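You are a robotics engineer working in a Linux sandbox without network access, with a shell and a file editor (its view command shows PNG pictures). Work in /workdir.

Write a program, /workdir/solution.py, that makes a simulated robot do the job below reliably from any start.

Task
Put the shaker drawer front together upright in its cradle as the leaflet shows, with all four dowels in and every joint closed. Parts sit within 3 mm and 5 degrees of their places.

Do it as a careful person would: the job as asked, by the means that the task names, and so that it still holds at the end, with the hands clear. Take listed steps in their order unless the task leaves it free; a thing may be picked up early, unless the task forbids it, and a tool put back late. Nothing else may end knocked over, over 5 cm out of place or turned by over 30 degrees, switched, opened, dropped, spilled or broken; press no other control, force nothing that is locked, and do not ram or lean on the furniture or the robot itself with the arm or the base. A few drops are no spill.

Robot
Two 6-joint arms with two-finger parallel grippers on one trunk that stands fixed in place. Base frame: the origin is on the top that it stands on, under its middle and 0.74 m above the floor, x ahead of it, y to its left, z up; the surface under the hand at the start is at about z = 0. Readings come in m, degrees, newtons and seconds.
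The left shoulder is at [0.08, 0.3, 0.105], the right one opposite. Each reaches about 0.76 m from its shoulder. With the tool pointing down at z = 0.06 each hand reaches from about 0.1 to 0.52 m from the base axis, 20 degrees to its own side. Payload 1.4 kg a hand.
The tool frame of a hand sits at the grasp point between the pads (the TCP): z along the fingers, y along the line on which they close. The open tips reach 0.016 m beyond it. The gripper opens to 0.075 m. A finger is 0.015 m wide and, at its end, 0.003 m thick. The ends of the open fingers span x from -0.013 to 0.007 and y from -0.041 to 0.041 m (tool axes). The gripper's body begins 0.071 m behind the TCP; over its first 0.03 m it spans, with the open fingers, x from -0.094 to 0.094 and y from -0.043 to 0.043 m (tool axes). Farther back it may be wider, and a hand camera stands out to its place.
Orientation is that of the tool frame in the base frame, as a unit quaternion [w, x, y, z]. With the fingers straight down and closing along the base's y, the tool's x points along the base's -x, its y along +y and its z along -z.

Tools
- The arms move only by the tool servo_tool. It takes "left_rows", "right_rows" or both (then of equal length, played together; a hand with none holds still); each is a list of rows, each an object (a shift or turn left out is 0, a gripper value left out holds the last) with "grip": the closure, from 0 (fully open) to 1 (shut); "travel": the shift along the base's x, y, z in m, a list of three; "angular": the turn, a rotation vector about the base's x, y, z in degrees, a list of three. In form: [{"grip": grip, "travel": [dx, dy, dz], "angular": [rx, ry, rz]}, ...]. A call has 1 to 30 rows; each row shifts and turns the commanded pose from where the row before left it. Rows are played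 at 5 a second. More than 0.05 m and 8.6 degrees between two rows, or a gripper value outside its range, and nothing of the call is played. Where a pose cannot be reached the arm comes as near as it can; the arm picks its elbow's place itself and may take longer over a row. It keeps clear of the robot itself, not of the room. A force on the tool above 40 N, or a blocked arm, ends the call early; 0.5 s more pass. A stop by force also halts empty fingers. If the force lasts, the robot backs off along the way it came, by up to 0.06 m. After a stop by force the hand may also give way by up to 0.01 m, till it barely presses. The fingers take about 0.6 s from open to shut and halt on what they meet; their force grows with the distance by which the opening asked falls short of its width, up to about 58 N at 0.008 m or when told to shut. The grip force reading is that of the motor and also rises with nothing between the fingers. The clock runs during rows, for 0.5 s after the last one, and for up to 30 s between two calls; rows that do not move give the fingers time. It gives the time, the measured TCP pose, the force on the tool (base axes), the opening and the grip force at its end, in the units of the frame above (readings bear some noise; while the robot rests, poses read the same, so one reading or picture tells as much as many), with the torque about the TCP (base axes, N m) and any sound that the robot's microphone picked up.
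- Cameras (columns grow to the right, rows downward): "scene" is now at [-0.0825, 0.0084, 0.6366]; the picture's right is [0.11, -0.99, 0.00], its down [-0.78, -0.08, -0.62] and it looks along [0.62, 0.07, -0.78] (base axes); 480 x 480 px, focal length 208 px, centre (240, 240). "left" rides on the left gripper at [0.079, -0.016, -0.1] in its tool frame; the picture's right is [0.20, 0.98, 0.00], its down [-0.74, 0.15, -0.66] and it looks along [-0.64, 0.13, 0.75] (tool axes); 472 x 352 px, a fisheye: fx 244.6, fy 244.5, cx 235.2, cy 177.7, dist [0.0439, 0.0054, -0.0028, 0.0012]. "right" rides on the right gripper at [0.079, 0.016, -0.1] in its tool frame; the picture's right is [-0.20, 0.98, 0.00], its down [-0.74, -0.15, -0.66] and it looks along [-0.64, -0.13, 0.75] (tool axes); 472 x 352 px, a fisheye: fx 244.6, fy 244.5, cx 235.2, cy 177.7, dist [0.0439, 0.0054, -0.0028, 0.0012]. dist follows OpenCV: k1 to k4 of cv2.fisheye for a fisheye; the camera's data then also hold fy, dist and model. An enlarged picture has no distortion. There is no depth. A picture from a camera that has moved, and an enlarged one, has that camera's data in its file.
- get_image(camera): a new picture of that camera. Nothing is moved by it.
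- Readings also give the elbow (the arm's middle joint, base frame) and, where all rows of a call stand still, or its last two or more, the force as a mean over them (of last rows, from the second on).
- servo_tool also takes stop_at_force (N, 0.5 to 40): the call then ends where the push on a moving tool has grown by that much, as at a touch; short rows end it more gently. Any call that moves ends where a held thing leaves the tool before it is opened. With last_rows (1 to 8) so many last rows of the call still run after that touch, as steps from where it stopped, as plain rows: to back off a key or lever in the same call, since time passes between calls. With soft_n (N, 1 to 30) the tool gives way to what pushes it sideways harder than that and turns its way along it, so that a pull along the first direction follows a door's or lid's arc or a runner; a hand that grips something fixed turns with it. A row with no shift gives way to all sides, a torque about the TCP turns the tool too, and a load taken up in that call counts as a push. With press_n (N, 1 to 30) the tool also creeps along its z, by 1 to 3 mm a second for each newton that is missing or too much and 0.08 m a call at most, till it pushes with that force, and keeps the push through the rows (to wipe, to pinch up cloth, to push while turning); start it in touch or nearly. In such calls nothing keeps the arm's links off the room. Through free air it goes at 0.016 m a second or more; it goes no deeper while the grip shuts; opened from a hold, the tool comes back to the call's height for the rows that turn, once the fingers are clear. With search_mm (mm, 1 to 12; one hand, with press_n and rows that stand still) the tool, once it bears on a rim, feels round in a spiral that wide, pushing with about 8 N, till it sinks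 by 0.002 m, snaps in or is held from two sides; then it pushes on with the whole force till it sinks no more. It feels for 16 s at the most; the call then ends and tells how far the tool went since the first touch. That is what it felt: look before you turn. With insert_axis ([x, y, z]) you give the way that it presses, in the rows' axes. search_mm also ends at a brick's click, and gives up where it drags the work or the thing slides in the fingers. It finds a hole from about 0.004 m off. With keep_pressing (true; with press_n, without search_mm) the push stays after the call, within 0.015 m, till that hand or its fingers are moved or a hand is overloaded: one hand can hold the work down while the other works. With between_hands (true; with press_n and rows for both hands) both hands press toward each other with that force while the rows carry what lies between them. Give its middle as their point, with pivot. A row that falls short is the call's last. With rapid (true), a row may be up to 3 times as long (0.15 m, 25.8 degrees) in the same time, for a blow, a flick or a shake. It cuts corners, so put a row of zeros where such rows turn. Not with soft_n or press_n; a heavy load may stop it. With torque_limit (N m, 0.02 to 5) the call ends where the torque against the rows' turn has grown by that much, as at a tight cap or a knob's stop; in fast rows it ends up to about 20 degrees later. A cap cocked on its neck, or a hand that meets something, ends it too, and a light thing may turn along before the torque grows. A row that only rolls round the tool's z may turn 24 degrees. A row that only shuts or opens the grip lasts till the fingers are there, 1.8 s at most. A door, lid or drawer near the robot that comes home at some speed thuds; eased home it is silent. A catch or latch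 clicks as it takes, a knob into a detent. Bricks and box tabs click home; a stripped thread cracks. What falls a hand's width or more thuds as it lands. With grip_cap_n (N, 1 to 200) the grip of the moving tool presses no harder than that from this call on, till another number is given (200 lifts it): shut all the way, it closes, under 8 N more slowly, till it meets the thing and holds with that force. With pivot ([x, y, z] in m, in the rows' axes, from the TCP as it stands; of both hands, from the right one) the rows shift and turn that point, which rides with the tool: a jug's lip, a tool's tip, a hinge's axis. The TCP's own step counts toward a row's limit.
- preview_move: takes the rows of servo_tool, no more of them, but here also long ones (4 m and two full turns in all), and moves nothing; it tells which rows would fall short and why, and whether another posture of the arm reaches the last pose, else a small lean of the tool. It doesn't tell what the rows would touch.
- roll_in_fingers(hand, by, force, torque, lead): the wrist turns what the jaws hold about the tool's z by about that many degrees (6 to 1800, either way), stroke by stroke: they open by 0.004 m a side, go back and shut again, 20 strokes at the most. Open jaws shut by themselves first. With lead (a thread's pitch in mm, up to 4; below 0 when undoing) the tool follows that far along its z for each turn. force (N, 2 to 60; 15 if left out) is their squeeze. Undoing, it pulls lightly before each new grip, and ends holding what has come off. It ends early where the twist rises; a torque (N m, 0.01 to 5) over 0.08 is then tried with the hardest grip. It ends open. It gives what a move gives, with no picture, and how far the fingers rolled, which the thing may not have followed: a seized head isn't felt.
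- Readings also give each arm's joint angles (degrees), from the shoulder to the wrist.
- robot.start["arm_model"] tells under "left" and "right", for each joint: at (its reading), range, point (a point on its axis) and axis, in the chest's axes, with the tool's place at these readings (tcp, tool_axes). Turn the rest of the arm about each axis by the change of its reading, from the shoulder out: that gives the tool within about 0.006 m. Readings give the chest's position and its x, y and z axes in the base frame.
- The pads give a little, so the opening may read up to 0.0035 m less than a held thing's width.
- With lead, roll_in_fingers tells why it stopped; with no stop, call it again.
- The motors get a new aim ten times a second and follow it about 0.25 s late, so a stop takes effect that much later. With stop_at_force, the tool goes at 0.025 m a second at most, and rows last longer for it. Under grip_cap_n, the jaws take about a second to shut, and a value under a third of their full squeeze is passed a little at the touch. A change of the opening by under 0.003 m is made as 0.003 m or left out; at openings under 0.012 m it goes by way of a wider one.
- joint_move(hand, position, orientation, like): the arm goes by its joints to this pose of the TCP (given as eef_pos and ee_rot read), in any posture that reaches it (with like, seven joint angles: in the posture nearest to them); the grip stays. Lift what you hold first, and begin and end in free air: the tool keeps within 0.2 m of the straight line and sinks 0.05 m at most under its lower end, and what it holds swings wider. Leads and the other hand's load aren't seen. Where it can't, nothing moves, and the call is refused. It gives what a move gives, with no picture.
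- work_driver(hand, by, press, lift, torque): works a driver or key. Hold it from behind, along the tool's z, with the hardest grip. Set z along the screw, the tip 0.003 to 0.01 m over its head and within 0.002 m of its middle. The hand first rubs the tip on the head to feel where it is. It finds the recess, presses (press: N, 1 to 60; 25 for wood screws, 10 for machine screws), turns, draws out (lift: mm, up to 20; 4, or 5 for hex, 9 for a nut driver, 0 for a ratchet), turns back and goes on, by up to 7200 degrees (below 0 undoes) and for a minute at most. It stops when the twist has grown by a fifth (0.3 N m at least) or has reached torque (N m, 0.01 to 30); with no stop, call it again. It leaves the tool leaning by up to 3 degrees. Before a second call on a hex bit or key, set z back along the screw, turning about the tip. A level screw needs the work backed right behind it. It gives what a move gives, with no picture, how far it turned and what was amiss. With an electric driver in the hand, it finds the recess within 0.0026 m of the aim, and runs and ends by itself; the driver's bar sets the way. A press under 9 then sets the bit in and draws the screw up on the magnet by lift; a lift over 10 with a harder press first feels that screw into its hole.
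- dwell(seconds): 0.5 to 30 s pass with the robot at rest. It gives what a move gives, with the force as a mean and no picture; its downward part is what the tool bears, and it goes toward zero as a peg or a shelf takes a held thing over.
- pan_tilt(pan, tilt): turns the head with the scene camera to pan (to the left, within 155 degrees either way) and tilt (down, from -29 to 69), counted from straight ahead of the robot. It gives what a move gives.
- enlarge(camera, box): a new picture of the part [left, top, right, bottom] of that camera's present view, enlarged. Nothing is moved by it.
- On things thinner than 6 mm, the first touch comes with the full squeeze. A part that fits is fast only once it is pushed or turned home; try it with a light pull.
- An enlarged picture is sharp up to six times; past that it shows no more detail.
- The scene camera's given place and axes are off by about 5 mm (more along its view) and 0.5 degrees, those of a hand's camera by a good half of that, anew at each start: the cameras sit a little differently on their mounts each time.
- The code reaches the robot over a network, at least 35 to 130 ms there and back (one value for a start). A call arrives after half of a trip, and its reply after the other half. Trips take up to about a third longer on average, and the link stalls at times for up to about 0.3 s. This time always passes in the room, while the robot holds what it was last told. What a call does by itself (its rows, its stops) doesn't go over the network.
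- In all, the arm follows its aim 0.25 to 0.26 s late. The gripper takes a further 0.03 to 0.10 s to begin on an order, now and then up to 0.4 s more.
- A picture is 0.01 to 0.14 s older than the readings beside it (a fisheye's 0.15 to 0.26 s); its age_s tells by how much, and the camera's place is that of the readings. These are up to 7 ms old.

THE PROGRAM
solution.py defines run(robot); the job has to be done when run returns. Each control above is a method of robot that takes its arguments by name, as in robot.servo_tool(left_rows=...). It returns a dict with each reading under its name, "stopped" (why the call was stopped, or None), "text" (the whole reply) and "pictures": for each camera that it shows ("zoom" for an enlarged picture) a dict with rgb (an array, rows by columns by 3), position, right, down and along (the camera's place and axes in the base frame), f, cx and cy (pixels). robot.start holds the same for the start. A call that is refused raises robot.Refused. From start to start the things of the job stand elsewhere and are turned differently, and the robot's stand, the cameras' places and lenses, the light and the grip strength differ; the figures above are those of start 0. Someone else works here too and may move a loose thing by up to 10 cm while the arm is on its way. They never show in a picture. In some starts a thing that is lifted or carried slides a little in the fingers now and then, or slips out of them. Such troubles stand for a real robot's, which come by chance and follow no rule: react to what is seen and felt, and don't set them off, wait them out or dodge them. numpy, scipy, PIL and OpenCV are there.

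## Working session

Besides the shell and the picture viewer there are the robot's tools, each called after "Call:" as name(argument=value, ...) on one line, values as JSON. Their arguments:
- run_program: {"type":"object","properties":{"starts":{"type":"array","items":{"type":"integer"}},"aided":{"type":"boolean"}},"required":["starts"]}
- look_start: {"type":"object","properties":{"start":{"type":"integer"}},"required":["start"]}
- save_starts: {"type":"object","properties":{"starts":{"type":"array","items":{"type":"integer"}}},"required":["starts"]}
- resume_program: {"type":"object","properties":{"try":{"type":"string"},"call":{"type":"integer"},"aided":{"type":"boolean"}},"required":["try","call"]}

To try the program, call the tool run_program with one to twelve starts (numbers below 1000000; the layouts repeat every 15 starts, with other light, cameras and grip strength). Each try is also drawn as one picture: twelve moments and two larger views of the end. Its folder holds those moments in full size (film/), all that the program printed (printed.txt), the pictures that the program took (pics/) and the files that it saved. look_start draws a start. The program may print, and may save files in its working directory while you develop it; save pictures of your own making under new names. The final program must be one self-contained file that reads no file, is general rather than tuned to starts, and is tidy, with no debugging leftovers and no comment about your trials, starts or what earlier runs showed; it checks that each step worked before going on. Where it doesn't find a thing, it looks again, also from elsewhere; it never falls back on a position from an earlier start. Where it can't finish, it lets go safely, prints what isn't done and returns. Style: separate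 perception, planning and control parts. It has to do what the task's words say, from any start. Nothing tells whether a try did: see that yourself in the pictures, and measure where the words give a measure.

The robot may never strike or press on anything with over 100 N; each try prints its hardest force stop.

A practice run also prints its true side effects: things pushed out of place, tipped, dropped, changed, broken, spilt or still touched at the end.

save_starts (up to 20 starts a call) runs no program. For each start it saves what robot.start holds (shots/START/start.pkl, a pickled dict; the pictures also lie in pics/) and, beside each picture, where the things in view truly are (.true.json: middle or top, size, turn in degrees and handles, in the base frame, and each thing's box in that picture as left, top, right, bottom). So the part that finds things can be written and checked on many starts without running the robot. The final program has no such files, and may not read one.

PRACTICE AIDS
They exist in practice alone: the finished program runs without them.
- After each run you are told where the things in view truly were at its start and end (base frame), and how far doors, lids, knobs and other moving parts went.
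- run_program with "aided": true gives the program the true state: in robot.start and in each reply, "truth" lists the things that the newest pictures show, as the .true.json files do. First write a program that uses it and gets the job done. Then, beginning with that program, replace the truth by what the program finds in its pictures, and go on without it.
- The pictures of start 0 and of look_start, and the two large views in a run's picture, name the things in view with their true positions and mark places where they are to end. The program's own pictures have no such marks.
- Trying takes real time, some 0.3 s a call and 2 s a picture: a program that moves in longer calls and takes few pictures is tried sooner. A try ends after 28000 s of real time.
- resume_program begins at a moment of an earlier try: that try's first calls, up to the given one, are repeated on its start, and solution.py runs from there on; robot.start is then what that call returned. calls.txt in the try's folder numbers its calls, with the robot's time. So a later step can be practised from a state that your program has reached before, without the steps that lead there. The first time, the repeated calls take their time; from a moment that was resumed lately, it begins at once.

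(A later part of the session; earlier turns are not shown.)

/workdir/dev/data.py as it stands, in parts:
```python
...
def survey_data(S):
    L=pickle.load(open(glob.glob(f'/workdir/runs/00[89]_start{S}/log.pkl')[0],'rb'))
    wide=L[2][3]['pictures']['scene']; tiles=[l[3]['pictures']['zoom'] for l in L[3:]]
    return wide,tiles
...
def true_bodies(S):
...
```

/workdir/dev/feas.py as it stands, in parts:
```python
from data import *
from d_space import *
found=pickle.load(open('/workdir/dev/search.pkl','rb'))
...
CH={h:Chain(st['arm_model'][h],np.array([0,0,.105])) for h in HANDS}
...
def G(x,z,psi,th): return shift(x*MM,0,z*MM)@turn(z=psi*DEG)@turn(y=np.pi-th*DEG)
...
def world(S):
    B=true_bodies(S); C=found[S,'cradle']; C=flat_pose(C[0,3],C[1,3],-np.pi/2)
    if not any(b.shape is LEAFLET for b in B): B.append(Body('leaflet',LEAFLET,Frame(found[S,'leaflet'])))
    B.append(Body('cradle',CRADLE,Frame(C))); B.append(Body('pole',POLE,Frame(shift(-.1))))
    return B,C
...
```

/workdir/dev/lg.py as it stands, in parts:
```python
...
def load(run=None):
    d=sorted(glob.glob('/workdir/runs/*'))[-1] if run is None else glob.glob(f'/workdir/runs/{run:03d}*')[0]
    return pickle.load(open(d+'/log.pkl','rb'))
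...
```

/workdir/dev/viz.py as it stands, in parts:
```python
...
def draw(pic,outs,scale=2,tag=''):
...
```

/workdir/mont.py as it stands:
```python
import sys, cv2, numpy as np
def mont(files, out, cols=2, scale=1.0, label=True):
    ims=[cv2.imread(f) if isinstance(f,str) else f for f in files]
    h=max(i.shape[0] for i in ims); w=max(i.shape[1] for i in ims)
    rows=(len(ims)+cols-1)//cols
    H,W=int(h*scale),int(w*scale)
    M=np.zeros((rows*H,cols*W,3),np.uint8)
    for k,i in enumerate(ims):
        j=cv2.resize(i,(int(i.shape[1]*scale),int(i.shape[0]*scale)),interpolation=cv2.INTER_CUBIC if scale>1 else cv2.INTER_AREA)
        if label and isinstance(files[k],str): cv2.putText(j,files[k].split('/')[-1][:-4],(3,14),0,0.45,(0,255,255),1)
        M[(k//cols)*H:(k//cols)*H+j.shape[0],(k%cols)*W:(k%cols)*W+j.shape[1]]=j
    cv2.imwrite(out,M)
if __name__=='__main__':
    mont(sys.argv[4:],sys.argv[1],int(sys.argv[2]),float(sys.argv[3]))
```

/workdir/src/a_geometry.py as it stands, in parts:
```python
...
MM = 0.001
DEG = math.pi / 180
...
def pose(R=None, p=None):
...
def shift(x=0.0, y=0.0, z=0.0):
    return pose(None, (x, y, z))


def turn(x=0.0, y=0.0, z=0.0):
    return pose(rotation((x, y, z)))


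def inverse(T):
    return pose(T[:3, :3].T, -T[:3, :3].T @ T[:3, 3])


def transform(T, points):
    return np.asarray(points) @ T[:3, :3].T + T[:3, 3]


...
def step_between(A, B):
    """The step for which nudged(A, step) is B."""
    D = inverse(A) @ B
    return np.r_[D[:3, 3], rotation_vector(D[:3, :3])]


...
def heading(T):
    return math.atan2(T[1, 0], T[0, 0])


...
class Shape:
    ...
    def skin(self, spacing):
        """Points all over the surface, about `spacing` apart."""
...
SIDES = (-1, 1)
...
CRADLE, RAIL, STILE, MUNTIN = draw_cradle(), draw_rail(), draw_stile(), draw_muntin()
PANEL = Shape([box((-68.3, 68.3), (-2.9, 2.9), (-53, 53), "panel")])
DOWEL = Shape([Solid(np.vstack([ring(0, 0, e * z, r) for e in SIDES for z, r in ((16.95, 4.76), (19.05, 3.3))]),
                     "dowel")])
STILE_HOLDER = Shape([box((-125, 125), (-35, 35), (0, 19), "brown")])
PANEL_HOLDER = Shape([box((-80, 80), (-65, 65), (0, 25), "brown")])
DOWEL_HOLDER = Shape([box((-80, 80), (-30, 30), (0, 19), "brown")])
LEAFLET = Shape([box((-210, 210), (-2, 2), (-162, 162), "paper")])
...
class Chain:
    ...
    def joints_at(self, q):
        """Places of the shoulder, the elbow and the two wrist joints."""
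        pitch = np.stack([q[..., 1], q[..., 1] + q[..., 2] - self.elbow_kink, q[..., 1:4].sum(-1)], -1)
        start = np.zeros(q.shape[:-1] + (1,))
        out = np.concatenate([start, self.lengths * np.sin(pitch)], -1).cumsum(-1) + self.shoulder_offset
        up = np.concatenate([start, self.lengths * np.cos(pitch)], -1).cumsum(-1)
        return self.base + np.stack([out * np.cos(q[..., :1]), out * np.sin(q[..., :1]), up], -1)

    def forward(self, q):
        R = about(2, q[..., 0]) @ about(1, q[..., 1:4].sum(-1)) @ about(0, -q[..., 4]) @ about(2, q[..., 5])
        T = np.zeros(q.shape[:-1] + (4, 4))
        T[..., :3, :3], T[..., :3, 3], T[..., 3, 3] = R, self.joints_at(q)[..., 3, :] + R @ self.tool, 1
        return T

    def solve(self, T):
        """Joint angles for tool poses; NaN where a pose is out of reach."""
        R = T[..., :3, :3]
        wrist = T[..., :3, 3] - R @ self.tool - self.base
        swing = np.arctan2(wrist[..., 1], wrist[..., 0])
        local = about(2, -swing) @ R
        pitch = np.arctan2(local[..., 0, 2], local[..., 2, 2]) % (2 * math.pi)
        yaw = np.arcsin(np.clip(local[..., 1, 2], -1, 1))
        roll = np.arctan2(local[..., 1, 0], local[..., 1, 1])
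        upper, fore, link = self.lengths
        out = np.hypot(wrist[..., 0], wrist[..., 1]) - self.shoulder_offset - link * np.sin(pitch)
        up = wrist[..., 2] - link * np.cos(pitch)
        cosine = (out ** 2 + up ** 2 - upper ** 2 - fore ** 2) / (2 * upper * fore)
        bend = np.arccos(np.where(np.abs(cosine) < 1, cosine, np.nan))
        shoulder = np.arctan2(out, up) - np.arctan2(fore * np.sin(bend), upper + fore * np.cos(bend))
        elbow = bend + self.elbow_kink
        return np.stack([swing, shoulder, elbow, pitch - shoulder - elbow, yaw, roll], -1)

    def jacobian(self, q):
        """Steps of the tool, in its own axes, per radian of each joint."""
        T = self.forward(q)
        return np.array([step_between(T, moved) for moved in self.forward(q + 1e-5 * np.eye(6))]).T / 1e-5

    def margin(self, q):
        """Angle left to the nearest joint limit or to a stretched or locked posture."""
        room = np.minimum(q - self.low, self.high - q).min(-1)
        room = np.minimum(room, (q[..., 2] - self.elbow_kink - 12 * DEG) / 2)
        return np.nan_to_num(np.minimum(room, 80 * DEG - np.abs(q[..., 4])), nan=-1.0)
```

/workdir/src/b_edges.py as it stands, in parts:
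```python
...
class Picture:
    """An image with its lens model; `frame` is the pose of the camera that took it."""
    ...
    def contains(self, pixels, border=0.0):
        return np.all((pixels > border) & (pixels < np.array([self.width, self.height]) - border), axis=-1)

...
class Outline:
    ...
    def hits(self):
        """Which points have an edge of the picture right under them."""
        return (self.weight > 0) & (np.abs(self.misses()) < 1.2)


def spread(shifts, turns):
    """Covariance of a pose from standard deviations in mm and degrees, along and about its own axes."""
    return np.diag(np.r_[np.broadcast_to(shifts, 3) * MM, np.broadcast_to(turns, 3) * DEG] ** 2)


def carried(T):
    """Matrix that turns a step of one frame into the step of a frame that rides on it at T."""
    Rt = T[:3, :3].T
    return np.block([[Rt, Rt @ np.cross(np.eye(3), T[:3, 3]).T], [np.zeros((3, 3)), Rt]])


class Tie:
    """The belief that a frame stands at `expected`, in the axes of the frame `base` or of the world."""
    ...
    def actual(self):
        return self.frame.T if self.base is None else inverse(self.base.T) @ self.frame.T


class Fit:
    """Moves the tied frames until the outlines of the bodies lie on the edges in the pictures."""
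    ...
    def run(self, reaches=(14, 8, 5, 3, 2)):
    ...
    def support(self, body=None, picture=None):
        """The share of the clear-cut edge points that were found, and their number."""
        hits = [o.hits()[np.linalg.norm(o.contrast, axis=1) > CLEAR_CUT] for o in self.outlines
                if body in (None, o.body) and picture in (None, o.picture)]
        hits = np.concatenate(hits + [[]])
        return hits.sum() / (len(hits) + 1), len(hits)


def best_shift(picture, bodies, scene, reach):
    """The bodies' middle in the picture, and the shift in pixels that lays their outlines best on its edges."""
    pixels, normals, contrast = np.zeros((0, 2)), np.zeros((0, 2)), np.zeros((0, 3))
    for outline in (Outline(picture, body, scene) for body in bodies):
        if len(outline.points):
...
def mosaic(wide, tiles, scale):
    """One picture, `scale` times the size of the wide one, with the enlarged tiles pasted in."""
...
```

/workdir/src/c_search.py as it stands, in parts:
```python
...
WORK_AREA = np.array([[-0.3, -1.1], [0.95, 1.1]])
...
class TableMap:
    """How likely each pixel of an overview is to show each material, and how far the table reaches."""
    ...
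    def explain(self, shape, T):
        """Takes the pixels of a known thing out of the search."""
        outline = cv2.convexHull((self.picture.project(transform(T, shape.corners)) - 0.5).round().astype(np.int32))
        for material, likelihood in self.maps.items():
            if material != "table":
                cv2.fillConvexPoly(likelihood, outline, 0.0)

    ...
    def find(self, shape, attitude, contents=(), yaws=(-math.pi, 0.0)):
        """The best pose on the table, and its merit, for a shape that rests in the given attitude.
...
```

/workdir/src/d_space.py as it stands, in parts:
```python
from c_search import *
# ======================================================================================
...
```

View /workdir/view/a.png

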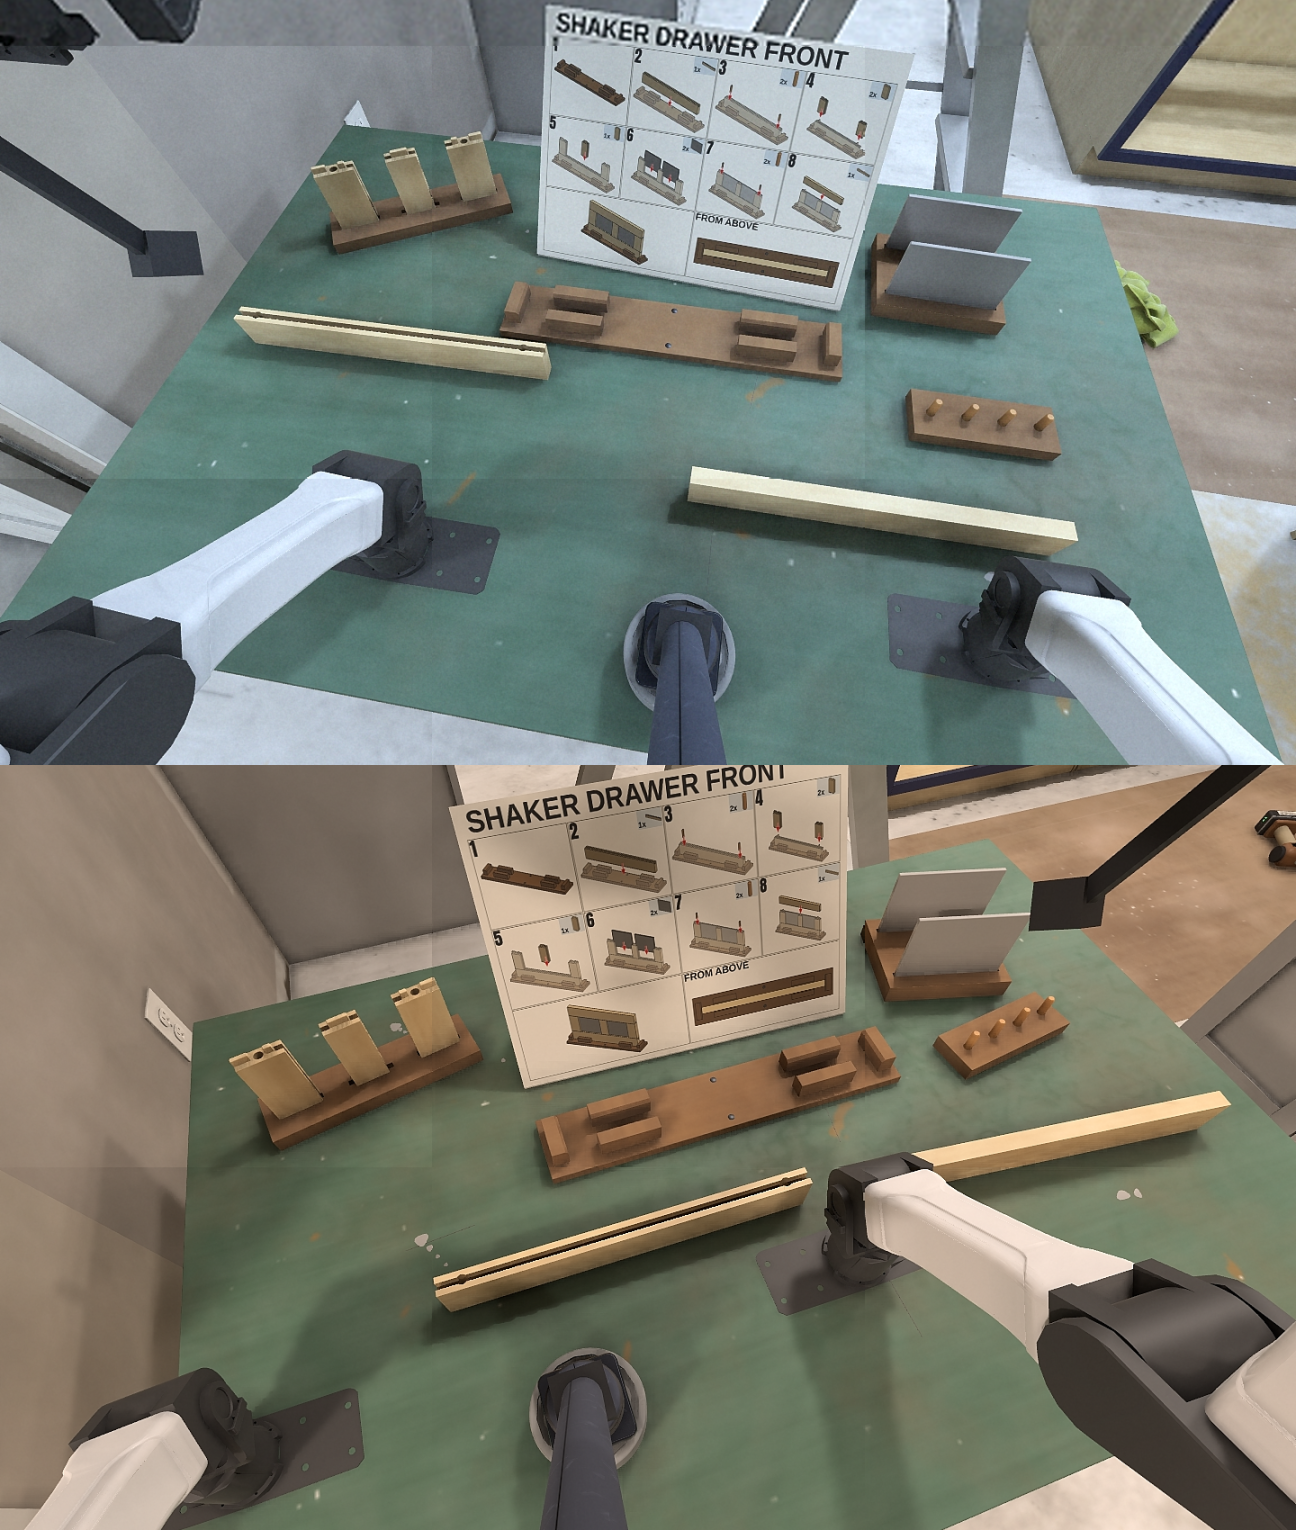

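```bash
cd /workdir/dev && cat > t.py <<'E'
from feas import *
np.set_printoptions(precision=2,suppress=True,linewidth=150)
out=pickle.load(open('/workdir/runs/010_start15/out.pkl','rb')); c=CH['right']
for k in (0,1):
    R=[o for o in out if o[0]==k and o[1] in('rand','ramp')]
    dq=np.array([o[2]-o[3] for o in R]); tau=[]
    for o in R:
        T=c.forward(o[3]); J=c.jacobian(o[3]); tau.append(J.T@np.r_[T[:3,:3].T@o[4],T[:3,:3].T@o[5]])
    tau=np.array(tau)
    for j in range(6):
        A=np.c_[dq[:,j],np.ones(len(dq))]; s,*_=np.linalg.lstsq(A,tau[:,j],rcond=None)
        print(k,j,'K',s[0].round(1),'tau0',s[1].round(2),'res',(A@s-tau[:,j]).std().round(3),'tau sd',tau[:,j].std().round(3),'dq range',(np.percentile(dq[:,j],[3,97])/DEG))
# lean needed for far panel
TH=np.arange(-30,111,5)
for S in range(15):
    B,C=world(S); pn=sorted([b for b in B if b.shape is PANEL],key=lambda b:b.T[0,3]); p=pn[1]; s=f'{S} {p.T[:2,3].round(3)} {heading(p.T)/DEG:.0f} '
    for ln in (0,3,6,9):
        best=[]
        for sg in(-1,1):
          P=p.T@shift(z=-.045)@turn(x=sg*ln*DEG)@shift(z=.045)
          Gs=np.array([[turn(z=psi*DEG)@G(x,z,0,t) for t in TH] for psi in(0,180) for x,z in [(x,40) for x in(-55,-30,0,30,55)]+[(-56,z) for z in(20,0,-20)]])
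          m=c.margin(c.solve(np.stack([P@Gs,shift(z=.022)@P@Gs]))).min(0)/DEG; best.append(m.max(0))
        m=np.max(best,0); s+=f'| {ln}: {m.max():.0f} '+(f'{TH[m>1].min()}..{TH[m>1].max()} ' if (m>1).any() else '')
    print(s)
E
python t.py
```

```text
0 0 K -48.3 tau0 -0.15 res 0.272 tau sd 0.306 dq range [-0.38  0.15]
0 1 K -51.0 tau0 -0.01 res 0.579 tau sd 0.622 dq range [-0.64  0.23]
0 2 K -176.7 tau0 0.89 res 1.43 tau sd 1.515 dq range [-0.06  0.45]
0 3 K -6.2 tau0 0.15 res 1.027 tau sd 1.027 dq range [-0.47  0.25]
0 4 K -20.0 tau0 0.02 res 0.145 tau sd 0.159 dq range [-0.22  0.49]
0 5 K -9.8 tau0 -0.02 res 0.066 tau sd 0.077 dq range [-0.43  0.32]
1 0 K -45.9 tau0 0.05 res 0.43 tau sd 0.45 dq range [-0.25  0.25]
1 1 K 18.7 tau0 0.5 res 1.068 tau sd 1.072 dq range [-0.82  0.12]
1 2 K -29.8 tau0 0.82 res 2.248 tau sd 2.255 dq range [-0.34  0.88]
1 3 K -21.5 tau0 0.41 res 1.764 tau sd 1.768 dq range [-0.65  0.45]
1 4 K -13.6 tau0 0.03 res 0.113 tau sd 0.123 dq range [-0.21  0.51]
1 5 K -7.3 tau0 0.02 res 0.075 tau sd 0.079 dq range [-0.41  0.35]
0 [ 0.54 -0.3 ] -105 | 0: 19 -30..75 | 3: 20 -30..75 | 6: 22 -30..75 | 9: 24 -30..75 
1 [ 0.56 -0.28] -92 | 0: 6 -30..-15 | 3: 12 -30..20 | 6: 16 -30..55 | 9: 19 -30..65 
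2 [ 0.56 -0.26] -75 | 0: 8 -30..-20 | 3: 12 -30..75 | 6: 16 -30..75 | 9: 19 -30..75 
3 [ 0.45 -0.61] -105 | 0: 22 -30..95 | 3: 25 -30..95 | 6: 27 -30..95 | 9: 29 -30..95 
4 [ 0.59 -0.32] -124 | 0: 24 -30..100 | 3: 27 -30..100 | 6: 29 -30..100 | 9: 30 -30..100 
5 [ 0.54 -0.31] -105 | 0: 19 -30..75 | 3: 20 -30..75 | 6: 22 -30..75 | 9: 25 -30..75 
6 [ 0.59 -0.32] -111 | 0: 11 -30..80 | 3: 13 -30..80 | 6: 17 -30..80 | 9: 19 -30..80 
7 [ 0.52 -0.6 ] -90 | 0: 22 -30..100 | 3: 24 -30..100 | 6: 25 -30..100 | 9: 28 -30..100 
8 [ 0.58 -0.26] -85 | 0: -57 | 3: -57 | 6: 3 -30..-10 | 9: 9 -30..20 
9 [ 0.5  -0.26] -82 | 0: 18 -30..35 | 3: 23 -30..60 | 6: 27 -30..65 | 9: 29 -30..65 
10 [ 0.56 -0.32] -104 | 0: 13 -30..75 | 3: 16 -30..75 | 6: 19 -30..75 | 9: 22 -30..75 
11 [ 0.5  -0.32] -98 | 0: 21 -30..65 | 3: 26 -30..70 | 6: 29 -30..70 | 9: 31 -30..70 
12 [ 0.5  -0.25] -87 | 0: 19 -30..50 | 3: 24 -30..60 | 6: 28 -30..65 | 9: 30 -30..70 
13 [ 0.52 -0.29] -72 | 0: 21 -30..75 | 3: 23 -30..75 | 6: 26 -30..80 | 9: 29 -30..80 
14 [ 0.58 -0.28] -81 | 0: -57 | 3: 4 -30..-25 | 6: 9 -30..25 | 9: 14 -30..70 
```

```bash
cd /workdir && head -20 runs/007_start1/calls.txt | cut -c1-220; cd dev && cat > t.py <<'E'
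from data import *
L=pickle.load(open('/workdir/runs/008_start1/log.pkl','rb'))
for l in L: print(l[0],l[2] if l[0]!='servo_tool' else '')
st=pickle.load(open('/workdir/shots/1/start.pkl','rb'))
print({k:v for k,v in st.items() if k not in('pictures','text','arm_model')})
print({k:v for k,v in st['pictures']['left'].items() if k!='rgb'})
print(L[1][3]['text'])
for S in range(15):
    st=pickle.load(open(f'/workdir/shots/{S}/start.pkl','rb')); print(S,st['head pan, tilt'],np.round(st['pictures']['scene']['position'],3),st['pictures']['scene']['f'])
E
python t.py
```

```text
1 1.2 s servo_tool
2 2.3 s servo_tool
3 4.9 s servo_tool
4 7.4 s servo_tool
5 8.2 s servo_tool
6 9.2 s dwell
7 9.3 s get_image
8 9.3 s enlarge
9 10.3 s servo_tool
10 11.3 s dwell
11 11.4 s get_image
12 11.4 s enlarge
13 12.4 s servo_tool
14 13.4 s dwell
15 13.5 s get_image
16 13.5 s enlarge
17 14.3 s servo_tool
18 15.3 s dwell
19 15.4 s get_image
20 15.4 s enlarge
servo_tool 
servo_tool 
get_image {'camera': 'scene'}
enlarge {'camera': 'scene', 'box': [0, 117, 160, 277]}
enlarge {'camera': 'scene', 'box': [160, 117, 320, 277]}
enlarge {'camera': 'scene', 'box': [320, 117, 480, 277]}
enlarge {'camera': 'scene', 'box': [0, 277, 160, 437]}
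enlarge {'camera': 'scene', 'box': [160, 277, 320, 437]}
enlarge {'camera': 'scene', 'box': [320, 277, 480, 437]}
{'stopped': None, 'clock': 0.0, 'left_eef_pos': [0.2836, 0.4465, 0.1112], 'left_ee_rot': [-0.003, -0.002, 1.0, -0.001], 'left_force': [0.0, 0.0, 0.5], 'left_ft_torque': [0.01, -0.02, 0.02], 'left_grip_width': 0.075, 'left_gripper_force': 0.1, 'left_joint angles': [-28.7, 7.6, 0.0, 99.7, 73.0, 90.1, -28.5], 'left_elbow': [0.1081, 0.3262, 0.3669], 'right_eef_pos': [0.3984, -0.2962, 0.1189], 'right_ee_rot': [-0.015, -0.002, 1.0, 0.003], 'right_force': [-0.2, -0.8, 0.7], 'right_ft_torque': [0.02, -0.01, 0.02], 'right_grip_width': 0.075, 'right_gripper_force': 0.1, 'right_joint angles': [0.4, 26.6, 0.0, 73.4, 81.7, 89.6, 0.3], 'right_elbow': [0.198, -0.2989, 0.3409], 'chest position': [-0.0002, 0.0, 0.1049], 'chest axes': [[1.0, 0.0, 0.0], [0.0, 1.0, 0.0], [0.0, 0.0, 1.0]], 'head pan, tilt': [9.6, 57.6]}
{'position': array([0.2052, 0.4297, 0.2122]), 'right': array([-0.2059,  0.9786, -0.0021]), 'down': array([0.7413, 0.1574, 0.6525]), 'along': array([ 0.6389,  0.1328, -0.7578]), 'f': 244.6, 'cx': 235.2, 'cy': 177.7, 'fy': 244.5, 'dist': array([ 0.0439,  0.0054, -0.0028,  0.0012]), 'model': 'fisheye', 'age_s': 0.219}
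clock: 13.1
left_eef_pos: [0.1867, 0.3003, 0.5134]
left_ee_rot: [0.734, 0.001, 0.679, 0.001]
left_force: [-0.3, -0.4, -0.8]
left_ft_torque: [0.0, 0.03, -0.03]
left_grip_width: 0.075
left_gripper_force: 0.1
left_joint angles: [0.4, -45.0, 0.0, 70.3, 60.3, 90.4, -0.3]
left_elbow: [-0.1067, 0.301, 0.292]
right_eef_pos: [0.1875, -0.297, 0.5147]
right_ee_rot: [0.735, -0.003, 0.678, 0.003]
right_force: [0.7, 0.6, -4.4]
right_ft_torque: [0.02, -0.09, 0.08]
right_grip_width: 0.075
right_gripper_force: 0.1
right_joint angles: [-2.0, -44.9, 0.0, 70.3, 60.0, 87.5, 0.2]
right_elbow: [-0.106, -0.2941, 0.2919]
right joints allow a turn about the tool's z of: [120.0, -120.0]
chest position: [-0.0002, 0.0, 0.1049]
chest axes: [[1.0, 0.0, 0.0], [0.0, 1.0, 0.0], [0.0, 0.0, 1.0]]
head pan, tilt: [9.6, 57.6]
0 [6.2, 51.4] [-0.082  0.008  0.637] 208.5
1 [9.6, 57.6] [-0.09   0.012  0.628] 226.0
2 [9.6, 50.7] [-0.082  0.013  0.638] 189.6
3 [-19.0, 59.1] [-0.094 -0.023  0.626] 233.4
4 [3.8, 49.3] [-0.08   0.005  0.639] 234.3
5 [9.0, 58.2] [-0.09   0.011  0.628] 244.7
6 [3.7, 51.7] [-0.083  0.005  0.636] 214.6
7 [-18.8, 58.7] [-0.094 -0.022  0.627] 235.3
8 [5.8, 49.3] [-0.08   0.008  0.639] 201.1
9 [11.5, 56.2] [-0.089  0.014  0.63 ] 229.5
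10 [8.0, 63.1] [-0.096  0.009  0.622] 232.5
11 [4.6, 45.9] [-0.077  0.007  0.644] 246.8
12 [0.2, 51.4] [-0.082  0.     0.636] 233.4
13 [9.7, 50.8] [-0.083  0.013  0.637] 199.5
14 [5.1, 57.8] [-0.089  0.006  0.628] 219.1
```

```bash
cd /workdir && mkdir -p bak && cp -r src bak/src0 && python - <<'E'
import re
s=open('src/a_geometry.py').read()
s=s.replace('''"""Joint angles for tool poses; NaN where a pose is out of reach."""''','''"""Joint angles for tool poses; their margin is negative where a pose is out of reach."""''')
s=s.replace("bend = np.arccos(np.where(np.abs(cosine) < 1, cosine, np.nan))","bend = np.arccos(np.clip(cosine, -1, 1))")
s=s.replace("return np.nan_to_num(np.minimum(room, 80 * DEG - np.abs(q[..., 4])), nan=-1.0)","return np.minimum(room, 80 * DEG - np.abs(q[..., 4]))")
s=s.replace('''    return np.array([step_between(T, moved) for moved in self.forward(q + 1e-5 * np.eye(6))]).T / 1e-5
''','''    return np.array([step_between(T, moved) for moved in self.forward(q + 1e-5 * np.eye(6))]).T / 1e-5

    def weight_torques(self, q):
        """About how hard the arm's own weight turns each joint, in N m."""
        postures = q + 1e-4 * np.vstack([np.zeros(6), np.eye(6)])
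        gripper = self.forward(postures)[:, 2] @ [-0.035, 0.0, -0.1, 1.0]
        energy = self.joints_at(postures)[..., 2] @ [0.0, 10.0, 8.0, 4.0] + 7.0 * gripper
        return (energy[0] - energy[1:]) / 1e-4
''')
open('src/a_geometry.py','w').write(s)
s=open('src/d_space.py').read()
s=s.replace("from c_search import *","from d_world import *")
open('src/e_space.py','w').write(s)
E
rm src/d_space.py; sed -i 's/from d_space import/from e_space import/' dev/feas.py
cat > src/d_world.py <<'E'
from c_search import *
# ======================================================================================
# Perception: what is known of where everything is
# ======================================================================================

HALF_X, HALF_Y, HALF_Z = turn(x=math.pi), turn(y=math.pi), turn(z=math.pi)
LEANING = shift(z=0.1325) @ turn(x=-36 * DEG)
CONTENTS = {STILE_HOLDER: [("stile", STILE, shift(-0.085, 0, 0.064)), ("muntin", MUNTIN, shift(0, 0, 0.064)),
                           ("stile", STILE, shift(0.085, 0, 0.064) @ HALF_Z)],
            PANEL_HOLDER: [("panel", PANEL, shift(0, e * 0.042, 0.0604)) for e in SIDES],
            DOWEL_HOLDER: [("dowel", DOWEL, shift(x * MM, 0, 0.025)) for x in (-60, -20, 20, 60)]}
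LOOK_ALIKES = {RAIL: (HALF_X,), STILE: (HALF_Z,)}  # turns that move nothing but the groove
WELL_SEEN = 0.5  # share of an outline that is found where a thing is truly there


class Unfinished(Exception):
    """The job cannot go on."""


class Placement(Frame):
    """A frame with the belief of how it stands on a base frame or, without one, in the world.

    `slack` is the uncertainty that comes on top from one look to the next."""

    def __init__(self, relative, covariance, slack, base=None):
        self.relative, self.covariance, self.slack, self.base = relative, covariance, slack, base
        self.predict()

    def predict(self):
        self.T = self.relative if self.base is None else self.base.predict() @ self.relative
        return self.T

    def tie(self):
        return Tie(self, self.covariance + self.slack, self.base, self.relative)

    def learn(self, fit):
        self.relative = self.T if self.base is None else inverse(self.base.T) @ self.T
        self.covariance = fit.covariance(self, self.base)


class ToolPlacement(Placement):
    """Where a tool truly is for given joint readings: a Kalman filter over the errors of the arm.

    Its state is an offset and a give under weight for each joint, a shift of the arm's foot, and a
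    further error of each joint that changes as the arm moves."""

    STEADY = np.r_[np.array([1.2, 1.2, 1.2, 2, 2, 2]) * DEG, np.array([0, 0.15, 0.2, 0.8, 0.8, 0.8]) * DEG, [3 * MM] * 3]
    WANDER = np.array([0.25, 0.25, 0.3, 0.5, 0.5, 0.5]) * DEG

    def __init__(self, chain, q):
        self.chain, self.q, self.base = chain, q, None
        self.state, self.errors = np.zeros(21), np.diag(np.r_[self.STEADY, self.WANDER] ** 2)
        self.predict()

    def _mixing(self, q):
        return np.hstack([np.eye(6), np.diag(self.chain.weight_torques(q)), np.zeros((6, 3)), np.eye(6)])

    def joint_errors(self, q):
        return self._mixing(q) @ self.state

    def pose_at(self, q):
        return pose(None, self.state[12:15]) @ self.chain.forward(q + self.joint_errors(q))

    def readings_for(self, T):
        """The joint readings at which the tool truly stands at T."""
        true = self.chain.solve(pose(None, -self.state[12:15]) @ T)
        return true - self.joint_errors(true - self.joint_errors(true))

    def moved_to(self, q):
        kept = np.r_[np.ones(15), np.full(6, math.exp(-np.linalg.norm(q - self.q) / (60 * DEG)))]
        self.state, self.q = self.state * kept, q
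        self.errors = self.errors * np.outer(kept, kept) + np.diag(np.r_[self.STEADY, self.WANDER] ** 2 * (1 - kept ** 2))
        self.loosen(0.15)

    def loosen(self, share):
        """Allows for a change in the arm that its readings do not show, as from a load or a push."""
        now = np.diag(self.errors)[15:]
        self.errors[15:, 15:] += np.diag((share * self.WANDER) ** 2 * np.maximum(1 - now / (2 * self.WANDER) ** 2, 0))

    def predict(self):
        self.T = self.pose_at(self.q)
        return self.T

    def _slope(self):
        H = self.chain.jacobian(self.q + self.joint_errors(self.q)) @ self._mixing(self.q)
        H[:3, 12:15] = self.T[:3, :3].T
        return H

    def tie(self):
        H = self._slope()
        return Tie(self, H @ self.errors @ H.T + spread(0.05, 0.02), None, self.pose_at(self.q))

    def learn(self, fit):
        H = self._slope()
        expected = H @ self.errors @ H.T + spread(0.05, 0.02)
        gain = self.errors @ H.T @ np.linalg.inv(expected)
        for _ in range(2):
            self.state = self.state + gain @ step_between(self.pose_at(self.q), self.T)
        self.errors = self.errors - gain @ (expected - fit.covariance(self)) @ gain.T


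def on_table(T, shifts, turns):
    """The placement of a thing that lies or stands on the table, uncertain by so many mm and degrees."""
    into_thing = carried(pose(T[:3, :3]))
    covariance, slack = (into_thing @ C @ into_thing.T for C in (
        spread((shifts, shifts, 0.2), (0.2, 0.2, turns)), spread((0.2, 0.2, 0), (0, 0, 0.05))))
    return Placement(T, covariance, slack)


class Thing(Body):
    """A body of the job. `support` is the thing or arm that it rests in, or None for the table."""

    def __init__(self, name, shape):
        super().__init__(name, shape, None)
        self.support, self.slot = None, None

    def stand(self, T, shifts=10.0, turns=5.0):
        self.frame, self.support = on_table(T, shifts, turns), None

    def rest_in(self, holder, relative, shifts=(0.7, 0.5, 0.3), turns=(1.5, 1.0, 1.0)):
        self.frame = Placement(relative, spread(shifts, turns), spread(0.1, 0.15), holder.frame)
        self.support = holder


class World:
    """The things of the job, and the fits that keep their poses true to the pictures."""

    def __init__(self):
        self.leaflet, self.cradle = Thing("leaflet", LEAFLET), Thing("cradle", CRADLE)
        self.holders = [Thing(name, shape) for name, shape in (
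            ("stile holder", STILE_HOLDER), ("panel holder", PANEL_HOLDER), ("dowel holder", DOWEL_HOLDER))]
        self.parts = [Thing("rail", RAIL) for _ in range(2)]
        for holder in self.holders:
            for name, shape, _ in CONTENTS[holder.shape]:
                self.parts.append(Thing(name, shape))
                self.parts[-1].support = holder
        self.table = WORK_AREA

    def things(self):
        """The things whose place is known, each with its pose brought up to date."""
        known = [t for t in [self.leaflet, self.cradle] + self.holders + self.parts if t.frame is not None]
        for thing in known:
            thing.frame.predict()
        return known

    def contents(self, holder):
        return [part for part in self.parts if part.support is holder]

    def fit_for(self, pictures, robot_bodies, also=()):
        """A fit of all things that the pictures show; `also` names robot bodies that take part in it."""
        things = self.things()
        frames = [picture.frame for picture in pictures]
        for frame in frames:
            frame.predict()
        views = [(picture, [body for body in things + list(also) if shows(picture, body)]) for picture in pictures]
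        frames += [body.frame for _, bodies in views for body in bodies]
        for frame in frames:
            if frame.base is not None and frame.base not in frames:
                frames.append(frame.base)
        return Fit(views, things + robot_bodies, [frame.tie() for frame in dict.fromkeys(frames)])

    def accept(self, fit):
        for frame in fit.frames:
            frame.learn(fit)
        self.things()

    def try_poses(self, thing, poses, pictures, robot_bodies, reaches=(6, 3, 2)):
        """Puts the thing at that one of the poses, each refined by a fit, which the pictures bear out best."""
        placement, results = thing.frame, []
        scene = self.things() + robot_bodies
        for T in poses:
            placement.T = T
            relative = T if placement.base is None else inverse(placement.base.T) @ T
            tie = Tie(placement, placement.covariance + placement.slack + spread(0.5, 0.5), placement.base, relative)
            fit = Fit([(picture, [thing]) for picture in pictures], scene, [tie]).run(reaches)
            results.append((fit.evidence(), tie.actual()))
        placement.relative = max(results, key=lambda result: result[0])[1]
        placement.predict()
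        return [evidence for evidence, _ in results]


def shows(picture, body):
    """Whether a body lies in a picture, at least in part, and large enough to be measured."""
    local = transform(inverse(picture.frame.T) @ body.T, body.shape.skin(0.03))
    pixels = picture.pixels(local[local[:, 2] > 0.02])
    return picture.contains(pixels).sum() > 0 and np.ptp(pixels, axis=0).max() > 14
E
python - <<'E'
s=open('/workdir/src/b_edges.py').read()
s=s.replace('''        return hits.sum() / (len(hits) + 1), len(hits)
''','''        return hits.sum() / (len(hits) + 1), len(hits)

    def evidence(self):
        """Edge points that were found, less those that were not."""
        return sum((o.trust * np.where(o.hits(), np.minimum(o.weight / o.trust / 0.6, 1.0), -0.7)).sum()
                   for o in self.outlines)
''')
open('/workdir/src/b_edges.py','w').write(s)
E
cat > dev/t_survey.py <<'E'
from data import *
from e_space import *
from viz import draw
np.set_printoptions(precision=1,suppress=True,linewidth=170)
ims=[]
for S in map(int,sys.argv[1:]):
    data=mosaic(*survey_data(S),3); p=Picture(data); p.frame=Placement(p.given,spread((5,5,8),.5),spread(.02,.002)); t=time.time()
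    W=World(); M=TableMap(p); rails=W.parts[:2]
    for th,A,yw in [(W.leaflet,LEANING,(-140*DEG,-40*DEG)),(W.cradle,np.eye(4),(-np.pi,0))]+[(r,shift(z=.025),(-np.pi,0)) for r in rails]+[(h,np.eye(4),(-np.pi,0)) for h in W.holders]:
        C=[(sh,T) for _,sh,T in CONTENTS.get(th.shape,[])]
        T,m=M.find(th.shape,A,C if th.shape is not DOWEL_HOLDER else [],yw); M.explain(th.shape,T); [M.explain(a,T@b) for a,b in C]
        th.stand(T)
        for part,(sh,at) in zip(W.contents(th),C): part.rest_in(th,at)
    t1=time.time()
    fit=W.fit_for([p],[]).run((20,14,9,6,4,3,2)); W.accept(fit); t2=time.time()
    ev=[]
    for part in W.parts:
        if part.shape in LOOK_ALIKES: ev.append(np.array(W.try_poses(part,[part.T,part.T@LOOK_ALIKES[part.shape][0]],[p],[],(2,2))))
    fit=W.fit_for([p],[]).run((3,2)); W.accept(fit)
    tb=true_bodies(S); s=''
    for th in W.things():
        c=[b for b in tb if b.shape is th.shape]; sup=fit.support(th)
        s+=f'{th.name[:3]} {sup[0]:.2f}/{sup[1]}'
        if c:
            b=min(c,key=lambda b:np.linalg.norm(b.T[:3,3]-th.T[:3,3])); e=(th.T[:3,3]-b.T[:3,3])*1000
            s+=f' {e[0]:.0f},{e[1]:.0f}'+(f',{(heading(th.T)-heading(b.T)+np.pi/2)%np.pi/DEG-90:.0f}°' if th.shape is not DOWEL else '')
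            if th.shape is RAIL and b.T[2,2]*th.T[2,2]<0 or th.shape is STILE and b.T[:3,0]@th.T[:3,0]<0: s+=' WRONG'
        s+=' | '
    print(S,f'{t1-t:.1f} {t2-t1:.1f} {time.time()-t2:.1f}',M.table.round(2).ravel().tolist(),ev,'\n  ',s)
    ims.append(draw(p,fit.outlines,1)[250:1150])
mont(ims[:2],'/workdir/view/a.png',1,0.9)
E
cd dev && python t_survey.py 0 3 1 2 4 5 6 7
```

```text
0 7.8 1.1 0.4 [-0.19, -0.59, 0.71, 0.65] [array([188.6, 136.3]), array([111.7, 151.2]), array([39.1, 35. ]), array([44.9, 35.6])] 
   lea 0.38/153 -4,2,0° | cra 0.96/107 | sti 0.96/52 -7,-1,-0° | pan 0.95/38 -4,-1,1° | dow 0.98/49 -4,-2,-0° | rai 0.98/99 -6,-2,1° | rai 0.96/115 -5,-3,0° | sti 0.97/30 -7,-1,0° | mun 0.91/31 -7,-1,0° | sti 0.90/38 -7,-1,-0° | pan 0.88/16 -4,-2,1° | pan 0.93/27 -4,-2,1° | dow 0.78/8 -4,-3 | dow 0.67/8 -4,-2 | dow 0.62/7 -4,-2 | dow 0.86/6 -3,-2 | 
3 10.6 0.6 0.2 [-0.24, -1.04, 0.81, 0.36] [array([282.8, 101.6]), array([16.5, 79.9]), array([61.5, 71. ]), array([67.4, 59.1])] 
   lea 0.48/180 | cra 0.99/137 | sti 0.97/59 3,-7,-1° | pan 0.96/26 -2,-8,-0° | dow 0.98/40 -3,-7,-1° | rai 0.68/137 1,-5,-0° | rai 0.77/80 -3,-6,-0° | sti 0.93/40 4,-7,-1° WRONG | mun 0.96/48 3,-7,-1° | sti 0.98/48 2,-7,-1° | pan 0.85/19 -2,-7,1° | pan 0.93/26 -2,-8,0° | dow 0.67/8 -14,73 | dow 0.67/8 -9,33 | dow 0.78/8 -3,-7 | dow 0.89/8 -3,-6 | 
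1 7.0 1.0 0.2 [-0.23, -0.55, 0.71, 0.65] [array([171.3, 126.6]), array([ 62.8, 171.5]), array([48.2, 34.8]), array([46., 41.])] 
   lea 0.40/166 -2,2,0° | cra 0.97/128 | sti 0.98/46 -7,4,1° | pan 0.97/39 -0,2,0° | dow 0.76/40 -3,1,2° | rai 0.99/88 -7,1,1° | rai 0.98/129 -2,0,1° | sti 0.94/34 -8,3,0° | mun 0.95/37 -7,4,1° | sti 0.97/34 -6,4,1° | pan 0.89/18 -1,3,1° | pan 0.93/27 -1,3,1° | dow 0.77/12 -5,3 | dow 0.69/12 -4,3 | dow 0.82/10 -2,2 | dow 0.82/10 -1,1 | 
2 5.5 0.4 0.2 [-0.21, -0.59, 0.65, 0.64] [array([149.1, 114.3]), array([ 10.7, 105.4]), array([44.1, 37. ]), array([39.7, 28.9])] 
   lea 0.37/138 -4,-6,-0° | cra 0.99/109 | sti 0.97/32 -5,-4,-0° | pan 0.97/32 -6,-5,1° | dow 0.98/42 -6,-4,-0° | rai 0.98/82 -6,-4,0° | rai 0.83/103 -6,-5,0° | sti 0.89/27 -6,-4,-0° | mun 0.96/27 -5,-4,-0° | sti 0.97/28 -6,-4,-0° | pan 0.95/19 -6,-4,1° | pan 0.61/22 -6,-5,1° | dow 0.00/0 -6,-4 | dow 0.00/0 -6,-4 | dow 0.00/0 -6,-4 | dow 0.00/0 -6,-4 | 
4 4.4 0.5 0.3 [-0.08, -0.59, 0.72, 0.66] [array([185.2, 133.3]), array([-28. ,  77.2]), array([62.5, 40.7]), array([59. , 41.9])] 
   lea 0.38/169 2,-1,-0° | cra 0.99/137 | sti 0.96/44 3,2,-1° | pan 0.95/40 -3,1,-1° | dow 0.28/59 -7,5,2° | rai 0.98/95 1,3,-1° | rai 0.57/114 -3,4,-0° | sti 0.97/34 3,2,-1° | mun 0.97/31 3,2,-1° | sti 0.97/35 2,2,-1° | pan 0.88/16 -2,1,-1° | pan 0.73/29 -2,-0,-1° | dow 0.93/13 -9,6 | dow 0.94/15 -7,6 | dow 0.94/16 -7,6 | dow 0.73/14 -4,4 | 
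5 6.6 0.5 0.2 [-0.23, -0.57, 0.71, 0.65] [array([185.5, 137.1]), array([ 58.3, 160.6]), array([67. , 46.3]), array([69.2, 51.7])] 
   lea 0.36/176 -1,3,-1° | cra 0.99/142 | sti 0.97/34 1,1,-0° | pan 0.93/43 -7,0,-1° | dow 0.47/39 -11,4,1° | rai 0.97/93 -1,3,-1° | rai 0.94/132 -7,4,-1° | sti 0.94/32 2,1,-1° | mun 0.94/32 1,1,-0° | sti 0.95/39 1,1,-0° | pan 0.94/16 -8,1,-1° | pan 0.94/31 -8,-0,-1° | dow 0.93/14 -12,6 | dow 0.92/12 -11,5 | dow 0.92/12 -12,4 | dow 0.90/9 -10,3 | 
6 4.7 0.5 0.2 [-0.19, -0.57, 0.71, 0.65] [array([152.5, 120.8]), array([106.9, 142.8]), array([41.2, 31.3]), array([34.3, 28.1])] 
   lea 0.39/189 0,5,0° | cra 0.98/108 | sti 0.97/34 -4,7,1° | pan 0.97/37 2,7,0° | dow 0.51/36 -2,6,2° | rai 0.99/78 -4,5,0° | rai 0.97/105 1,4,0° | sti 0.96/25 -4,7,1° | mun 0.91/21 -4,7,1° | sti 0.93/27 -3,6,1° | pan 0.94/17 2,6,0° | pan 0.58/25 2,7,1° | dow 0.88/16 -4,6 | dow 0.88/16 -4,7 | dow 0.75/11 -1,6 | dow 0.89/8 -0,5 | 
7 5.8 0.5 0.2 [-0.23, -0.84, 0.74, 0.37] [array([344.9, 161.9]), array([ 40.2, 138. ]), array([67.1, 58. ]), array([53.3, 45.2])] 
   lea 0.40/167 | cra 0.97/117 | sti 0.96/55 9,5,0° | pan 0.92/35 15,4,-0° | dow 0.98/42 14,3,0° | rai 0.88/139 10,3,0° | rai 0.97/95 13,3,0° | sti 0.97/36 9,5,-0° | mun 0.95/36 9,5,0° | sti 0.95/36 10,5,0° | pan 0.91/21 14,3,0° | pan 0.92/24 15,4,1° | dow 0.67/8 22,82 | dow 0.67/8 18,43 | dow 0.67/8 14,3 | dow 0.89/8 14,3 | 
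```

```bash
cd /workdir/dev && python t_survey.py 4 3 | cut -c1-100
```

```text
4 6.9 1.1 0.4 [-0.08, -0.59, 0.72, 0.66] [array([185.2, 133.3]), array([-28. ,  77.2]), array([62.5,
   lea 0.38/169 2,-1,-0° | cra 0.99/137 | sti 0.96/44 3,2,-1° | pan 0.95/40 -3,1,-1° | dow 0.28/59 -
3 10.8 1.0 0.4 [-0.24, -1.04, 0.81, 0.36] [array([282.8, 101.6]), array([16.5, 79.9]), array([61.5, 
   lea 0.48/180 | cra 0.99/137 | sti 0.97/59 3,-7,-1° | pan 0.96/26 -2,-8,-0° | dow 0.98/40 -3,-7,-1
```

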